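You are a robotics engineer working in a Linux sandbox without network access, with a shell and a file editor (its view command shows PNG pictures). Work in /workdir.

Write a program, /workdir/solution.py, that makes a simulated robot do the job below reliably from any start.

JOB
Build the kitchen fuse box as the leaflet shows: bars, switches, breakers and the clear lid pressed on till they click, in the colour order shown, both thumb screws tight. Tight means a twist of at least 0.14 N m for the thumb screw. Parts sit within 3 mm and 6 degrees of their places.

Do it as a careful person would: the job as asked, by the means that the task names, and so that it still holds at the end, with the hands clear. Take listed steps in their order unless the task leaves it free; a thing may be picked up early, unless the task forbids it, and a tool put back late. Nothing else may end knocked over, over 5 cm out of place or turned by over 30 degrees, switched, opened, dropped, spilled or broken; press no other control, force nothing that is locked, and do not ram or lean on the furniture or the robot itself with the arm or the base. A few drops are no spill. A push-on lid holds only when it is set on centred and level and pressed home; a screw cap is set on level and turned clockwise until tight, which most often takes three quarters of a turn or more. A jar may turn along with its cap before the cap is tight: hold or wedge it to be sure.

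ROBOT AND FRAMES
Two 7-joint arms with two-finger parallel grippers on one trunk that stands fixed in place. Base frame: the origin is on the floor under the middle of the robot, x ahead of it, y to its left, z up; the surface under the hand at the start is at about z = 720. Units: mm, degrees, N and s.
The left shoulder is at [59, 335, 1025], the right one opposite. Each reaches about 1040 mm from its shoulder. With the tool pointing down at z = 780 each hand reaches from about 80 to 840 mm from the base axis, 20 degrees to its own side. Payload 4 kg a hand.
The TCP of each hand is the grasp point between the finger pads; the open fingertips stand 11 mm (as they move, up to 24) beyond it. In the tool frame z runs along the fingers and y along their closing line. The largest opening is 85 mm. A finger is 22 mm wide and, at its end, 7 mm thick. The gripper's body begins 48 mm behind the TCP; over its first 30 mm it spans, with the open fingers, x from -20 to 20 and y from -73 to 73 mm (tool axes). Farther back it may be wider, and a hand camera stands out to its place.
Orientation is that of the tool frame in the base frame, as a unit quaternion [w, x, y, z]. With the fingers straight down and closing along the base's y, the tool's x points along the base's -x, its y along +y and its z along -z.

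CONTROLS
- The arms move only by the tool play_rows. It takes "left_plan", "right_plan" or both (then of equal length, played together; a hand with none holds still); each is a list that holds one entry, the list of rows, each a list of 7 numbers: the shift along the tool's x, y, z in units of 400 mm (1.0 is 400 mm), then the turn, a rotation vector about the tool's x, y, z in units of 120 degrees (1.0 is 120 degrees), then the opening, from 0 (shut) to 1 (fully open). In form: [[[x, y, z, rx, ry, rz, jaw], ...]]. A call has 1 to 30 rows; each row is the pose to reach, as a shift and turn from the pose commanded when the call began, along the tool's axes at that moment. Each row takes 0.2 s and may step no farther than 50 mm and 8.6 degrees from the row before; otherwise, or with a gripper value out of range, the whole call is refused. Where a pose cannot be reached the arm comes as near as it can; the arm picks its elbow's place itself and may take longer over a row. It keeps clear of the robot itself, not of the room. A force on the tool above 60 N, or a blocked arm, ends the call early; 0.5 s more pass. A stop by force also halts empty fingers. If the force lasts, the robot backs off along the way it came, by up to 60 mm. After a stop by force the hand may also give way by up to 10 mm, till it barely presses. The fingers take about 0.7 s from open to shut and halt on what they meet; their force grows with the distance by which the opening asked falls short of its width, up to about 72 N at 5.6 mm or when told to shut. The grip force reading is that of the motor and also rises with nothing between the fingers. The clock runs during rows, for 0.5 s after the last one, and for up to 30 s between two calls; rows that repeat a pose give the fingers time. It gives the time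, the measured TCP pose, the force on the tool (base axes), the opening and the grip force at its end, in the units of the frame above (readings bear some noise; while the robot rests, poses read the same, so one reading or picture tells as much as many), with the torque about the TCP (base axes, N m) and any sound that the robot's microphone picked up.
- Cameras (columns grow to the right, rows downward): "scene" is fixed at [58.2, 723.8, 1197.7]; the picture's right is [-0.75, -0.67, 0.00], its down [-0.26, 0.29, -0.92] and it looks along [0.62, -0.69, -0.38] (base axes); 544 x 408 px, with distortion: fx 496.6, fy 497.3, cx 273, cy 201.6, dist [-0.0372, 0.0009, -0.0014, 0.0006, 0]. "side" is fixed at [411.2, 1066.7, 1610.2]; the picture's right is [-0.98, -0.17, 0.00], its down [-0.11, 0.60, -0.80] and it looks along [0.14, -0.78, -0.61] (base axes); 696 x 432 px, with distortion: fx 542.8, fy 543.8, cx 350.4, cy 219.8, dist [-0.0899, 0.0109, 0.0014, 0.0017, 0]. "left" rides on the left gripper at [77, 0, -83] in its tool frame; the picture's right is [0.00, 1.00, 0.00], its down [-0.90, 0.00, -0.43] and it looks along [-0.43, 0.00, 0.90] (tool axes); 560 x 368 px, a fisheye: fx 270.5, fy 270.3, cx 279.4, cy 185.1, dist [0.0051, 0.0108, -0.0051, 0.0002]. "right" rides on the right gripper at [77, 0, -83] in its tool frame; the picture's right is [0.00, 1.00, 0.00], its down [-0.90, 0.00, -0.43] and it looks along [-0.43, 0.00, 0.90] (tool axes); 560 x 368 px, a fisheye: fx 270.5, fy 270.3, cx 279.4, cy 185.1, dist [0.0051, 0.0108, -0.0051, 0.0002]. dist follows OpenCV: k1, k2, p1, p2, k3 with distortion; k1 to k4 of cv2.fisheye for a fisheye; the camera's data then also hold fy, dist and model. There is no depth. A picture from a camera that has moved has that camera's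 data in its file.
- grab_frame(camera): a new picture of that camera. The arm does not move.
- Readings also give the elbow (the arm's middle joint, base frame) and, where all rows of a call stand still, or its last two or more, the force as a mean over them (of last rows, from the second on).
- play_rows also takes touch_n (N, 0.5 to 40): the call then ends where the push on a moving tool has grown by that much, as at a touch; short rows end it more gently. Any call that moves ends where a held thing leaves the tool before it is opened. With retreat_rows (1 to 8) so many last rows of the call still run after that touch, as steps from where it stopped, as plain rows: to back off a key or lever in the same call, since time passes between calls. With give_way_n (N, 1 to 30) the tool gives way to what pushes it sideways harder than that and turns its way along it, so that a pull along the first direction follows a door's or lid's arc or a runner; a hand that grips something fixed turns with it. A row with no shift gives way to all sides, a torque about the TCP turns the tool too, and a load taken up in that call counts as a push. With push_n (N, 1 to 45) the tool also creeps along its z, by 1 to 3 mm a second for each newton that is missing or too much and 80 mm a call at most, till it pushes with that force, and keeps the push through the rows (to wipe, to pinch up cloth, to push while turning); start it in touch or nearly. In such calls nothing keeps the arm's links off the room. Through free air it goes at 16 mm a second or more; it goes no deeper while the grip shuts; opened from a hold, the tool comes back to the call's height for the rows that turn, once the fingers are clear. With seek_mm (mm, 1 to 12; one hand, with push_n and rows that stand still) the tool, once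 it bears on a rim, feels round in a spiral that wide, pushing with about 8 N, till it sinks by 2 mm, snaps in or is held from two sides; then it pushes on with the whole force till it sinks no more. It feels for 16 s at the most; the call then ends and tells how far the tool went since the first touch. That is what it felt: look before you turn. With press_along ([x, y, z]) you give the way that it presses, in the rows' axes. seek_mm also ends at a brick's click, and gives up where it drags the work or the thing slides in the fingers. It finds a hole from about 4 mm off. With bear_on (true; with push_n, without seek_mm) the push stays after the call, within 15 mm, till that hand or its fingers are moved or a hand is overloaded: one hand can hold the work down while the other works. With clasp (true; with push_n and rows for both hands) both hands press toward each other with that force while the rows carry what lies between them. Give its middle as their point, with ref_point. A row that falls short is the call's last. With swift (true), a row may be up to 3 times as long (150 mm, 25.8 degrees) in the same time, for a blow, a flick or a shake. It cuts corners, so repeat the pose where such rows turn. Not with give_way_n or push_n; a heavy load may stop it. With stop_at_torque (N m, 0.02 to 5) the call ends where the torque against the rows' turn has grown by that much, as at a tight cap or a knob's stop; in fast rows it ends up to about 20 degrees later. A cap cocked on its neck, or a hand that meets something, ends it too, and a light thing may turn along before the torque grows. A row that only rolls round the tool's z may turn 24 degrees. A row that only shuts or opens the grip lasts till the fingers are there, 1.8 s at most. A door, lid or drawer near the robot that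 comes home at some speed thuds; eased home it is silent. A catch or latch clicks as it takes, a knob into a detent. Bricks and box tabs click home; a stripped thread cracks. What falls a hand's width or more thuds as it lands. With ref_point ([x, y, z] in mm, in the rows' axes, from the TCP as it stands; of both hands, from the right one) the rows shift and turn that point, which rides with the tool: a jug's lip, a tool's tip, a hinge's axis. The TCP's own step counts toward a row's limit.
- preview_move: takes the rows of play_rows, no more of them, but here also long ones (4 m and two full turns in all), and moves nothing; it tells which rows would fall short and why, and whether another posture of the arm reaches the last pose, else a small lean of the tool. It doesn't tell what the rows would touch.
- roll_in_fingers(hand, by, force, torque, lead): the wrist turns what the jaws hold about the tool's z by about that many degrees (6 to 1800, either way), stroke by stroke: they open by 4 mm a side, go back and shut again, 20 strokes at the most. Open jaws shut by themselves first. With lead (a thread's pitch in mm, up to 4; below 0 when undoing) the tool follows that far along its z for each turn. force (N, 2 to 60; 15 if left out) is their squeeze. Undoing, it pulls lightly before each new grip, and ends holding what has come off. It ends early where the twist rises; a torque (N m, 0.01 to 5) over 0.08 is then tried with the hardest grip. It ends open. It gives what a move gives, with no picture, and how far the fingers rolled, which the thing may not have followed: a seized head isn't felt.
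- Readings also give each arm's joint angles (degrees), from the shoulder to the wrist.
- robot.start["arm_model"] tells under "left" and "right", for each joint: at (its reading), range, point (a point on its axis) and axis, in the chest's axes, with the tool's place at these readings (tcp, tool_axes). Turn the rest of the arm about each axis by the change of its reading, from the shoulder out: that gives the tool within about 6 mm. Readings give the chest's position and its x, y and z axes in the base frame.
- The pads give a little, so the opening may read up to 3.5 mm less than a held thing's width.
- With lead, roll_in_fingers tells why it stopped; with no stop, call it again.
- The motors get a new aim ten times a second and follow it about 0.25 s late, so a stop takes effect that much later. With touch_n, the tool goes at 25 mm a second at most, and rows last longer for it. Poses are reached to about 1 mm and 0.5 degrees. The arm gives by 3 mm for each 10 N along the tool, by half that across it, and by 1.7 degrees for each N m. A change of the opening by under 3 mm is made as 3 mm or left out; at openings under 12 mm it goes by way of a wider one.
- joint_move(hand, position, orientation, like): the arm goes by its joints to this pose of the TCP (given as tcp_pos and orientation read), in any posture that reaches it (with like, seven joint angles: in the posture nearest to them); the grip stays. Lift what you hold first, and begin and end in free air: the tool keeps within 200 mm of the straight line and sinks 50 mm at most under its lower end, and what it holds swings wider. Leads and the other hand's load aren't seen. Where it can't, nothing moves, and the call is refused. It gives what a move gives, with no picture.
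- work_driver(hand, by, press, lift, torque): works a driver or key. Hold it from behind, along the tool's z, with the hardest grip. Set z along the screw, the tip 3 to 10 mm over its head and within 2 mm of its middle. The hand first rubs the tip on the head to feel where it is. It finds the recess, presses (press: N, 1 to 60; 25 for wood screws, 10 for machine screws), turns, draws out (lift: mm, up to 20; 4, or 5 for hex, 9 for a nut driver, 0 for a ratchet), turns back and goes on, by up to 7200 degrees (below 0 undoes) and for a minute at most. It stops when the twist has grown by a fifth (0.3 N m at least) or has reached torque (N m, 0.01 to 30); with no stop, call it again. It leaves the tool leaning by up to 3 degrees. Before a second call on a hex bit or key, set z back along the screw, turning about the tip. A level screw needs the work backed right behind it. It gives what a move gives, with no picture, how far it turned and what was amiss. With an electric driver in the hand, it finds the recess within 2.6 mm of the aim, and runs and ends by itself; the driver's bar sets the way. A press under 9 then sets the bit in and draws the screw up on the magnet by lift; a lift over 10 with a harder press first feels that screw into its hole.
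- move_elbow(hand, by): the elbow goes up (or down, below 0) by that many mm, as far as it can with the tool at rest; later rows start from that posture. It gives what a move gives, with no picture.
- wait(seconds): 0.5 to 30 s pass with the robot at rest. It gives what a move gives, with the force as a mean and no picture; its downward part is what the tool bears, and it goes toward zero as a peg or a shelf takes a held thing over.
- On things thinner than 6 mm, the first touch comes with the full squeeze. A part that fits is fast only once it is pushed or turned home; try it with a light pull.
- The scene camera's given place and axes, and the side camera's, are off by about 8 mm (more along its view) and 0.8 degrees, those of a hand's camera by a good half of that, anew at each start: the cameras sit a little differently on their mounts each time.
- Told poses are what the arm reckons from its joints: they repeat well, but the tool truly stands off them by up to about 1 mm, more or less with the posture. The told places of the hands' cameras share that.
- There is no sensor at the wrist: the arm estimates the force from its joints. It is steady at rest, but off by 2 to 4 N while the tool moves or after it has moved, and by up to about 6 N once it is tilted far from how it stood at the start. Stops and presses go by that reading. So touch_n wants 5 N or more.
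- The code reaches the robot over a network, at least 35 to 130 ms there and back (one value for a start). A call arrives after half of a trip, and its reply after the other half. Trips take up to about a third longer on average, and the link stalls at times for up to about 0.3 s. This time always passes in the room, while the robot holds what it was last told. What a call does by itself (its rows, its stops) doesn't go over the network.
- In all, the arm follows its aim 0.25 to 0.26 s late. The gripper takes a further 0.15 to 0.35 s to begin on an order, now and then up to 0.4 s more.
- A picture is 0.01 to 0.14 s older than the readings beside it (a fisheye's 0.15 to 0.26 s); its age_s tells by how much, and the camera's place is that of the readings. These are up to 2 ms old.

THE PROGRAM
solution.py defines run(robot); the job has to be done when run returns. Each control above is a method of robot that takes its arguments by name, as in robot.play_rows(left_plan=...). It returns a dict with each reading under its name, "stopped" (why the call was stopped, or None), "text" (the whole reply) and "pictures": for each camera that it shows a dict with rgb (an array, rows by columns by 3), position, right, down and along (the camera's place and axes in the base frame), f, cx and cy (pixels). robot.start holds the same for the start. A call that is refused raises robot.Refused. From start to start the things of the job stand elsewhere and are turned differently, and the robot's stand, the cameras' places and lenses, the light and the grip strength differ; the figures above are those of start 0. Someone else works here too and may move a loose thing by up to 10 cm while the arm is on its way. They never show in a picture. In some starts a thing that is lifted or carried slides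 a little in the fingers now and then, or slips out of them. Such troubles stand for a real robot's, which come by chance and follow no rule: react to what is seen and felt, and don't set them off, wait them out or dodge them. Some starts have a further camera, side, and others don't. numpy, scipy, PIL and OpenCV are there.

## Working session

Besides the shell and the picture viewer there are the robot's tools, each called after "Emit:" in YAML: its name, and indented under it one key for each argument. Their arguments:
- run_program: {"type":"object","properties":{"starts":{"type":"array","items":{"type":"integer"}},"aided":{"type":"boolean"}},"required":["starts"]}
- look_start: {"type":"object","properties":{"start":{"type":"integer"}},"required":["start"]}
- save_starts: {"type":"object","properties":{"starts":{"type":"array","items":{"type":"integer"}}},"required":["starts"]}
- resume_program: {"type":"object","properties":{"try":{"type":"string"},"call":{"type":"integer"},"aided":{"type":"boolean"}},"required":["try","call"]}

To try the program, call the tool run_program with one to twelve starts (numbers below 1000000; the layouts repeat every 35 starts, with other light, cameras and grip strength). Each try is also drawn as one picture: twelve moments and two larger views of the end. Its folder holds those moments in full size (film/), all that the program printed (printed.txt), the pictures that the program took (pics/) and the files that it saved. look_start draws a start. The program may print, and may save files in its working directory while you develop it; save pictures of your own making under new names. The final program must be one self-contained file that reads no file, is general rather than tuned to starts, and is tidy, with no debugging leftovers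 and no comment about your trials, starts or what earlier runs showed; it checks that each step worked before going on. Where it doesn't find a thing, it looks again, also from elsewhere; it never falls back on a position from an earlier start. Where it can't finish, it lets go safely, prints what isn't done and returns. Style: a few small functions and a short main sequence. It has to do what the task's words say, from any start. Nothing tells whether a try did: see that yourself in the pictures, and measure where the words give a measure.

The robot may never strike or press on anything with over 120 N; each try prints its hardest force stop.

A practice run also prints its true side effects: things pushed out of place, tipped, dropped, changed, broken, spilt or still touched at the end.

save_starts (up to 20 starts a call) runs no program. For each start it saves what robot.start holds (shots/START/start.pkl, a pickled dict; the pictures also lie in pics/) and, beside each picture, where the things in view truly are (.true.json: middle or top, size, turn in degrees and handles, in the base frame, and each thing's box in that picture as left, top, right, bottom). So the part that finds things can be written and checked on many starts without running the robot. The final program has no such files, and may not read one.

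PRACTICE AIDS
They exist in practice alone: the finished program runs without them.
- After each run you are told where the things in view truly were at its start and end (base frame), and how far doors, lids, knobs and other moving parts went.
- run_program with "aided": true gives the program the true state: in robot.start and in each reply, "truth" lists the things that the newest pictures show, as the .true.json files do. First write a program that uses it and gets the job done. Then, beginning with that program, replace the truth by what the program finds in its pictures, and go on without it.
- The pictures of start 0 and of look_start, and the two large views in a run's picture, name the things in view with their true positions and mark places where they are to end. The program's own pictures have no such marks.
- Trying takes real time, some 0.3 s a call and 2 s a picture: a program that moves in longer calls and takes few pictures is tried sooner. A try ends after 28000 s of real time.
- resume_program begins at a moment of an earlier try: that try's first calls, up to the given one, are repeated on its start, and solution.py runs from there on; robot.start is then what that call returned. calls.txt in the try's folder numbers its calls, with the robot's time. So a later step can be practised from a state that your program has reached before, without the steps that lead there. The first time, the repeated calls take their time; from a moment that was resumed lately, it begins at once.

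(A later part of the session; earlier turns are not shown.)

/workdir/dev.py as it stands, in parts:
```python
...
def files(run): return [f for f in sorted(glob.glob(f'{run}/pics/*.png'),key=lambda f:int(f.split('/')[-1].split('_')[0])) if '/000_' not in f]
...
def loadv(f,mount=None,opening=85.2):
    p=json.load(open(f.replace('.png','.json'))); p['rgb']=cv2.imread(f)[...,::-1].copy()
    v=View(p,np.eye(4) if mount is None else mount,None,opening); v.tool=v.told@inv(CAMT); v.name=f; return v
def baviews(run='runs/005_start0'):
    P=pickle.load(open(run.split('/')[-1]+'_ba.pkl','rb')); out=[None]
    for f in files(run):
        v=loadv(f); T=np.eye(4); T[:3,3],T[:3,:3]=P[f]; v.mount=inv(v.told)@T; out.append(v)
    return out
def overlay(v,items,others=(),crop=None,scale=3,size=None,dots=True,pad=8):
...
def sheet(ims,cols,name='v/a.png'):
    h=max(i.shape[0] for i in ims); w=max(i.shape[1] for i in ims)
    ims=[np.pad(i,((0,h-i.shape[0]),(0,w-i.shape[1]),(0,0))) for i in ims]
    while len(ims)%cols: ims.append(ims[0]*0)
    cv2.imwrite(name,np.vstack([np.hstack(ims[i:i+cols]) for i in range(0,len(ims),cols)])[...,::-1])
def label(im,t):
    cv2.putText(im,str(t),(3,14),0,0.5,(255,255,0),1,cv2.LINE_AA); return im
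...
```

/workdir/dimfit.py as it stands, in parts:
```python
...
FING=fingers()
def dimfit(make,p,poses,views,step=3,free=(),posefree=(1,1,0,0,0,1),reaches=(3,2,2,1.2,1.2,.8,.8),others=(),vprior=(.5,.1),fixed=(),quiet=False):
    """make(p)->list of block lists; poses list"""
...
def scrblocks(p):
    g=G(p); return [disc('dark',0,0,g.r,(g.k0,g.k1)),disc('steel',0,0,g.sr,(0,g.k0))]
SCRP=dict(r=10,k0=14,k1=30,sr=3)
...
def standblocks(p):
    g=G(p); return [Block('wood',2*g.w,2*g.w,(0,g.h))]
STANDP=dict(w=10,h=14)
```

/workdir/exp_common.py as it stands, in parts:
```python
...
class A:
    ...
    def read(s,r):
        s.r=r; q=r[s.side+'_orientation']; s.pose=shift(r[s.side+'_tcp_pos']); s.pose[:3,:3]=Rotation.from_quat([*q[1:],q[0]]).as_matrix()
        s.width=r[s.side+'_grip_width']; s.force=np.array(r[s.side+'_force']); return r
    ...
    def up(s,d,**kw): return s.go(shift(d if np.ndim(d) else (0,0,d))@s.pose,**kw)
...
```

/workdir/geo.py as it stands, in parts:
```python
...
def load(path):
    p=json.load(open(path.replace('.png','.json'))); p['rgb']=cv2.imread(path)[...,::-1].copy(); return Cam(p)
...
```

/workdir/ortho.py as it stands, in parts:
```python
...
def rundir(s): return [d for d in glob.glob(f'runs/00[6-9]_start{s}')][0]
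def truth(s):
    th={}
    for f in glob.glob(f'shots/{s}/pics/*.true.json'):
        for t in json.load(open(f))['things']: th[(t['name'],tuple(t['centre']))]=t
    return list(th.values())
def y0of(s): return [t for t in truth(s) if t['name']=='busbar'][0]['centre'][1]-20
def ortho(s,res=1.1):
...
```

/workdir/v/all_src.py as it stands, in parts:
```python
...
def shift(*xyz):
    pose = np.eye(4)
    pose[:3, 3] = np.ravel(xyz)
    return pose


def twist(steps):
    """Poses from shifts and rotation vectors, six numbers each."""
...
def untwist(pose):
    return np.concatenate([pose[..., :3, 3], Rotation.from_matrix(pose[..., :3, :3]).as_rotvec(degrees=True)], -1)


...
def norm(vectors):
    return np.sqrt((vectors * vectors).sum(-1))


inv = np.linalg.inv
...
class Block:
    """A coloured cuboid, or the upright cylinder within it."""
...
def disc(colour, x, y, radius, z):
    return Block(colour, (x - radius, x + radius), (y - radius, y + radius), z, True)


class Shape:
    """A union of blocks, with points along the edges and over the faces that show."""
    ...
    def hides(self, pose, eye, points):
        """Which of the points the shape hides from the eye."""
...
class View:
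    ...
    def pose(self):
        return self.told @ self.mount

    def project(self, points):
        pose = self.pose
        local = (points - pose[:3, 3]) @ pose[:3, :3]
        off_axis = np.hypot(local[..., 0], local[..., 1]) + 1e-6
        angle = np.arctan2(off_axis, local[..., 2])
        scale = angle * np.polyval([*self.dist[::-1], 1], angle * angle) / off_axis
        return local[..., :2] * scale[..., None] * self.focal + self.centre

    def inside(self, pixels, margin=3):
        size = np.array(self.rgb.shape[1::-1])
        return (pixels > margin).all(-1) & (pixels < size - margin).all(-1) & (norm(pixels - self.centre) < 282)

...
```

View /workdir/v/a.png

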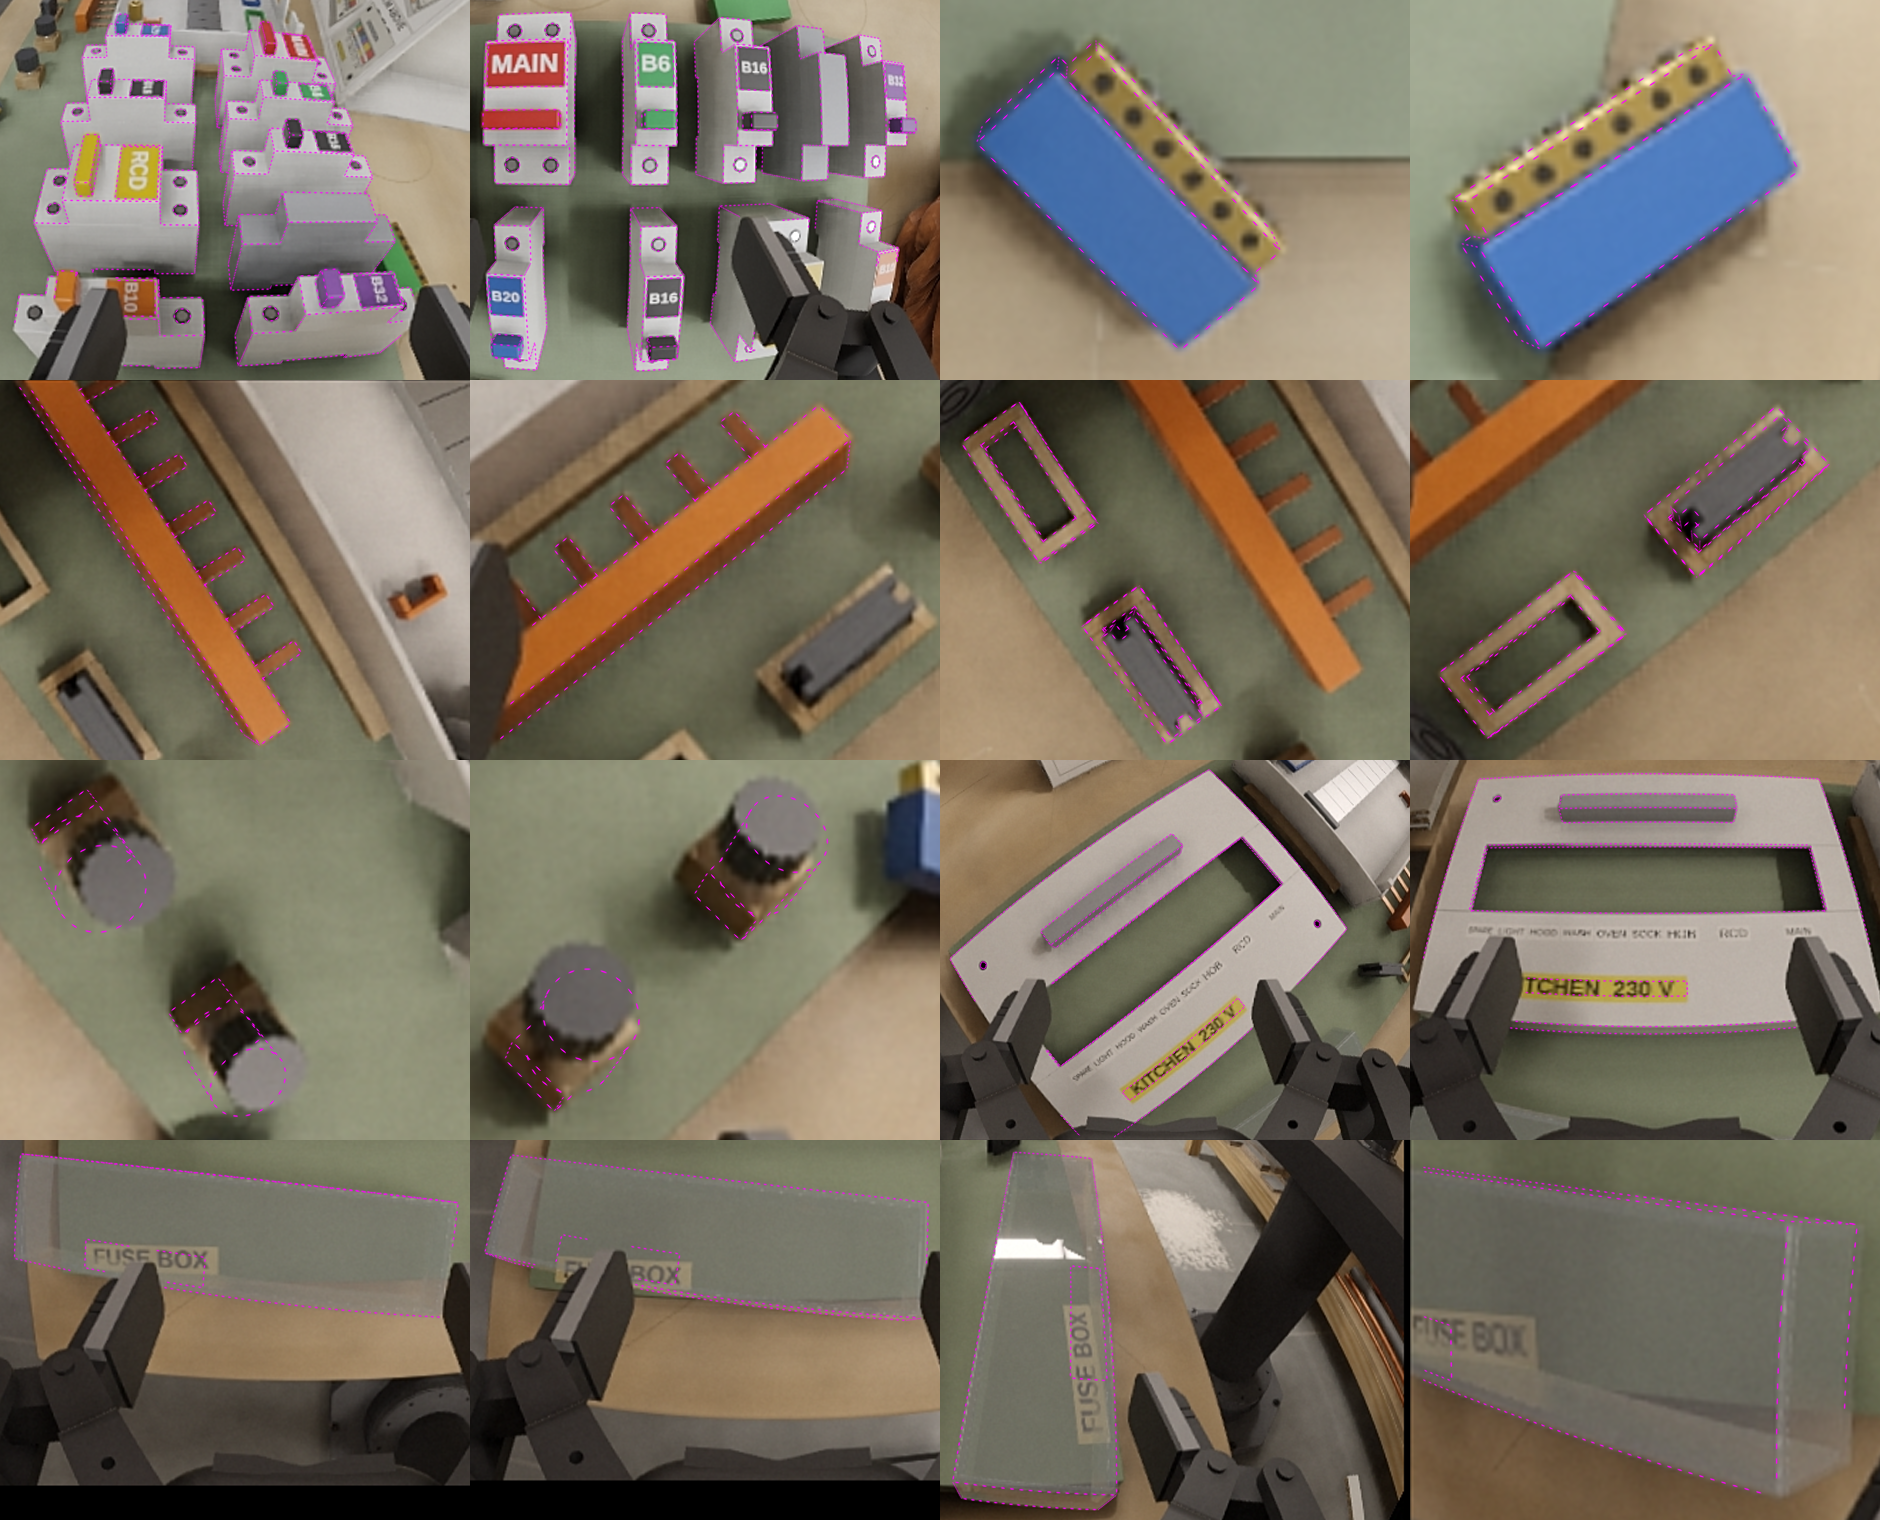

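```bash
cd /workdir
cat > t4.py <<'EOF'
exec(open('/workdir/dimfit.py').read())
import ortho
V=baviews('runs/011_start0'); W=baviews()
for v in V[1:15]: v.mount=v.mount@twist([0,0,.6,0,0,0])
for v in V[15:]: v.mount=v.mount@twist([0,0,-1,0,0,0])
vs=[V[i] for i in(8,9,7,5,4,20,21)]+[W[i] for i in (18,19)]
mk=lambda p:[scrblocks(p),scrblocks(p),standblocks(p),standblocks(p)]
p,T,S=dimfit(mk,dict(SCRP,k0=17,k1=33,**STANDP),[shift(548,-74,731.5),shift(548,-134,731.5)]*2,vs,vprior=(.5,.1),posefree=(1,1,0,0,0,0),reaches=(4,3,2,2,1.2,1.2,.8,.8))
ims=[overlay(v,list(zip(S,T)),[(FING,v.tool)],size=(300,300)) for v in vs[:3]]
def zoom(v,p,r,size=150):
    u=v.project(np.array([p],float))[0]; k=r*270/norm(np.array(p)-v.pose[:3,3]); c=(int(u[0]-k),int(u[1]-k),int(u[0]+k),int(u[1]+k))
    return overlay(v,[(Shape([Block('a',2,2,2)]),shift(p))],crop=c,size=(size,size),dots=False)
sheet(ims,3,'v/b.png'); ims=[]
for s in range(35):
    vs=[loadv(f) for f in files(ortho.rundir(s))]; y0=ortho.y0of(s)
    for t in ortho.truth(s):
        if t['name']=='cable grommet' and not(t['centre'][0]==540 and t['yaw']==-90):
            p=np.array(t['centre']); ok=[v for v in vs if v.inside(v.project(p[None]),20)[0] and not FING.hides(v.tool,v.pose[:3,3],p[None])[0]]
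            v=min(ok,key=lambda v:norm(v.pose[:3,3]-p)); ims.append(label(zoom(v,p,32),f"{s} t{t['tilt']} h{t['foot_top_z'][1]-t['foot_top_z'][0]:.0f}"))
print(len(ims)); sheet(ims,12)
EOF
python3 t4.py
```

```text
r=9.80, k0=17.22(0.3), k1=29.54(0.3), sr=3.00(4.0), w=8.37, h=11.38(0.3) | med 0.25
[554.13 -74.45 731.5    0.     0.     0.  ]
[ 554.13 -134.57  731.5     0.      0.      0.  ]
[551.71 -72.07 731.5    0.     0.     0.  ]
[ 551.77 -132.25  731.5     0.      0.      0.  ]
60
```

View /workdir/v/a.png

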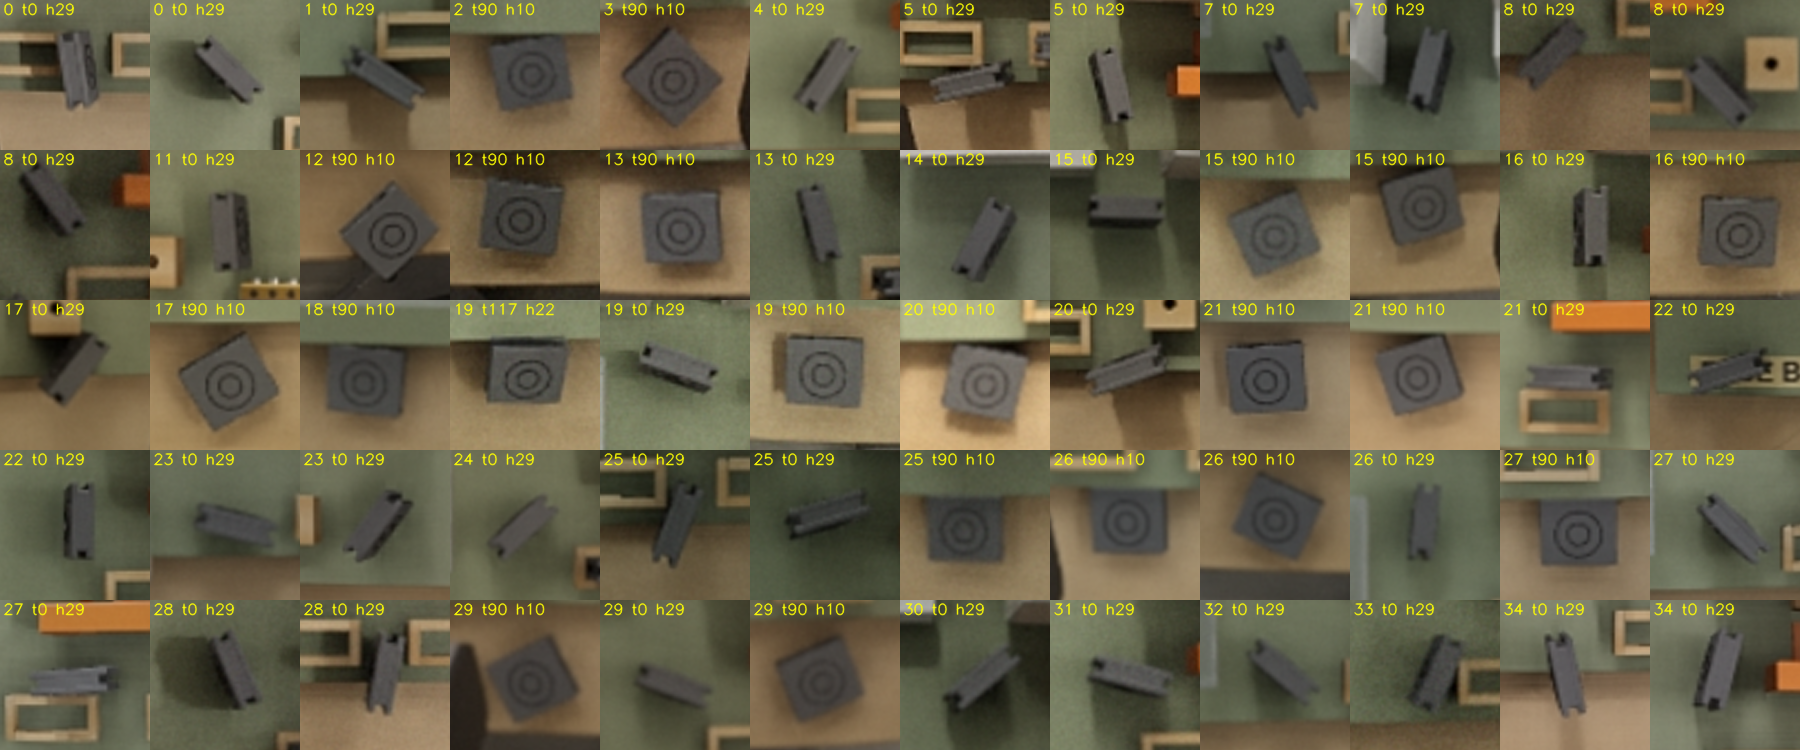

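View /workdir/v/b.png

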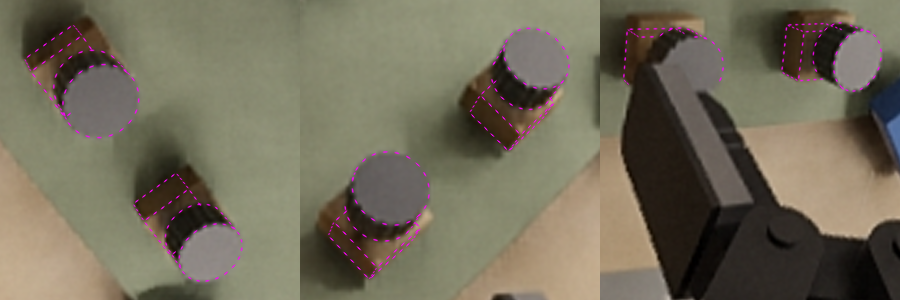

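```bash
cd /workdir && cat > src/b_parts.py <<'EOF'


# ---------------------------------------------------------------- the kit
# Every shape has its origin under its middle and lies as it does in the finished box:
# x towards the back wall, y along the rail, z up.

BOTH = (1, -1)
PITCH, SLOT_PITCH, POST = 18.6, 55, np.array([64, 105])
MAT_THICKNESS = 12


def frame(colour, x, y, inner, wall, z):
    """Four walls round an opening."""
    long, wide = inner[0] / 2, inner[1] / 2
    return ([Block(colour, (x + s * long, x + s * (long + wall)), (y - wide - wall, y + wide + wall), z) for s in BOTH]
            + [Block(colour, (x - long, x + long), (y + s * wide, y + s * (wide + wall)), z) for s in BOTH])


def base_shape():
    cuts = np.sort(np.r_[-125, 125, [k * SLOT_PITCH + s * 13.3 for k in (-1, 0, 1) for s in BOTH]])
    blocks = [Block('white', 170, 250, (0, 3)), Block('white', (-85, -82), 250, (3, 40)), Block('white', (82, 85), 250, (3, 14)),
              *(Block('white', (82, 85), span, (14, 40)) for span in cuts.reshape(4, 2)), Block('steel', 35, 11 * PITCH, (3, 10.5)),
              *frame('blue', 56, 42, (15, 57), 2.8, (3, 9.8)), *frame('green', 56, -42, (15, 57), 2.8, (3, 9.8))]
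    for s in BOTH:
        end = 1.5 * PITCH + s * 80.6
        blocks += [Block('white', 164, (s * 122, s * 125), (3, 40)), Block('grey', 39.6, (s * 102.3, s * 108.2), (3, 29.8)),
                   disc('white', *s * POST, 6.6, (3, 41)), disc('brass', *s * POST, 6.6, (41, 55.8)),
                   Block('orange', (-62.3, -43.7), (end, end + s * 2.7), (3, 12))]
        for t in BOTH:
            blocks += [Block('white', (t * 75, t * 81), (s * 115, s * 121), (3, 52)),
                       Block('orange', (t * 6.6 - 53, t * 9.3 - 53), (end - s * 5.6, end), (3, 12))]
    return Shape(blocks, 5)


def module_shape(colour, ways):
    """A switch or breaker; the grey one is the blank."""
    body, width = 'grey' if colour == 'grey' else 'white', 18 * ways - 0.2
    blocks = [Block(body, 82, width, (4.6, 49)), Block(body, 45, width, (49, 67)),
              *(Block(body, (s * 18, s * 41), width, (0, 4.6)) for s in BOTH)]
    if colour != 'grey':
        blocks += [Block(colour, (-15.8, -8.4), width - 5.4, (67, 76.5)), Block(colour, (2, 21.2), width - 2.6, (67, 67.1)),
                   *(disc('steel', s * 32, 18 * k - 9 * (ways - 1), 3.4, (49, 49.1)) for s in BOTH for k in range(ways))]
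    return Shape(blocks)


def bar_shape(colour):
    return Shape([Block(colour, 14, 56, (0, 20)), Block('brass', 10, 51.6, (20, 27))], 3)


def cover_shape():
    return Shape([*(Block('white', (s * 23.5, s * 85), 250, (16, 18.8)) for s in BOTH),
                  *(Block('white', 47, (s * 102.8, s * 125), (16, 18.8)) for s in BOTH), *frame('white', 0, 0, (164, 244), 3, (0, 16)),
                  Block('grey', (40.5, 52.5), 109, (18.8, 33)), Block('yellow', (-70, -56), (-20, 80), (18.8, 18.9)),
                  *(disc('dark', *s * POST, 2.5, (18.8, 18.9)) for s in BOTH)], 7)


def gripper_shape(opening):
    """Pads, links, body, camera and wrist in the tool frame."""
    gap, tip = opening / 2, fingertip(opening)
    swing = np.radians(46 * (1 - opening / 85))
    inner = (13.2, -77.5), (gap + 6.7, tip - 44.5)
    outer = (30.6 + 31.5 * np.cos(swing), -86 + 31.5 * np.sin(swing)), (gap + 24.7, tip - 51)
    blocks = [Block('dark', 22, (s * gap, s * (gap + 7)), (tip - 37.5, tip)) for s in BOTH]
    for s in BOTH:
        blocks += [Block('dark', 22, (s * (gap + 7), s * (gap + 12)), (tip - 38, tip - 16)),
                   Block('dark', 28, (s * (gap + 2), s * (gap + 31)), (tip - 56, tip - 38))]
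        for link, width in ((inner, 39), (outer, 28)):
            blocks += [Block('dark', width, (s * (y - 7), s * (y + 7)), (z - 7, z + 7)) for y, z in np.linspace(*link, 6)]
    return Shape(blocks + [Block('dark', 62, 86, (-95, -66)), disc('dark', 0, 0, 43, (-150, -95)),
                           disc('dark', 0, 0, 48, (-310, -150)), Block('camera', (45, 104), 46, (-125, -68))], 4.5)


def fingertip(opening):
    """How far the fingertips stand beyond the TCP."""
    return np.sqrt(57.5 ** 2 - (opening / 2 - 5.7) ** 2) - 33


BASE = base_shape()
COVER = cover_shape()
LID = Shape([Block('clear', 53, 212, (0, 28))], 6)
SCREW = Shape([disc('dark', 0, 0, 9.9, (17, 30)), disc('steel', 0, 0, 2.5, (0, 17))], 2.5)
GROMMET = Shape([*(Block('dark', (s * 2, s * 5), 31.8, (0, 28.8)) for s in BOTH), Block('dark', 4, 25.6, (3, 28.8))], 3)
BUSBAR = Shape([Block('orange', 12, 160, (0, 21.6)),
                *(Block('orange', (6, 26), (y - 2.5, y + 2.5), (0, 1.4)) for y in (np.arange(8) - 3.5) * PITCH)], 5)
EOF
cat > t5.py <<'EOF'
exec(open('/workdir/dev.py').read())
log=pickle.load(open('runs/011_start0/log.pkl','rb'))
def tool(r,s):
    q=r[s+'_orientation']; T=shift(r[s+'_tcp_pos']); T[:3,:3]=Rotation.from_quat([*q[1:],q[0]]).as_matrix(); return T
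V=baviews('runs/011_start0'); k=0; M={}
for i,l in enumerate(log):
    if l[1]=='grab_frame' and k<21:
        k+=1; s=l[2]['camera']; M.setdefault(s,[]).append(untwist(inv(tool(log[i-1][3],s))@V[k].told))
for s in M: print(s,np.mean(M[s],0),np.std(M[s],0))
m=pickle.load(open('v/m11.pkl','rb')); mount={s:twist(np.mean([untwist(T) for f,T in m.items() if s in f],0)) for s in M}
log=pickle.load(open('runs/012_start0/log.pkl','rb')); fs=files('runs/012_start0'); U=[None]
for i,l in enumerate(log):
    if l[1]=='grab_frame':
        s=l[2]['camera']; v=loadv(fs[len(U)-1],mount[s],log[i-1][3][s+'_grip_width']); v.tool=v.told@inv(twist(np.mean(M[s],0))); U.append(v)
V[1].mount=mount['left']; V[1].tool=V[1].told@inv(twist(np.mean(M['left'],0)))
def G(v):
    g=gripper_shape(v.opening); return Shape(g.blocks[:-1],2)
sheet([overlay(v,[(G(v),v.tool)],crop=(40,180,520,368),scale=2) for v in (V[1],U[1],U[10],U[17],U[20],U[19])],2)
EOF
python3 t5.py
```

```text
left [ 76.82  -0.41 -81.69 -19.97 -19.91  88.4 ] [0.47 0.22 0.21 0.05 0.05 0.03]
right [ 76.72  -0.46 -82.85 -20.   -19.97  88.35] [0.45 0.33 0.33 0.03 0.07 0.06]
```

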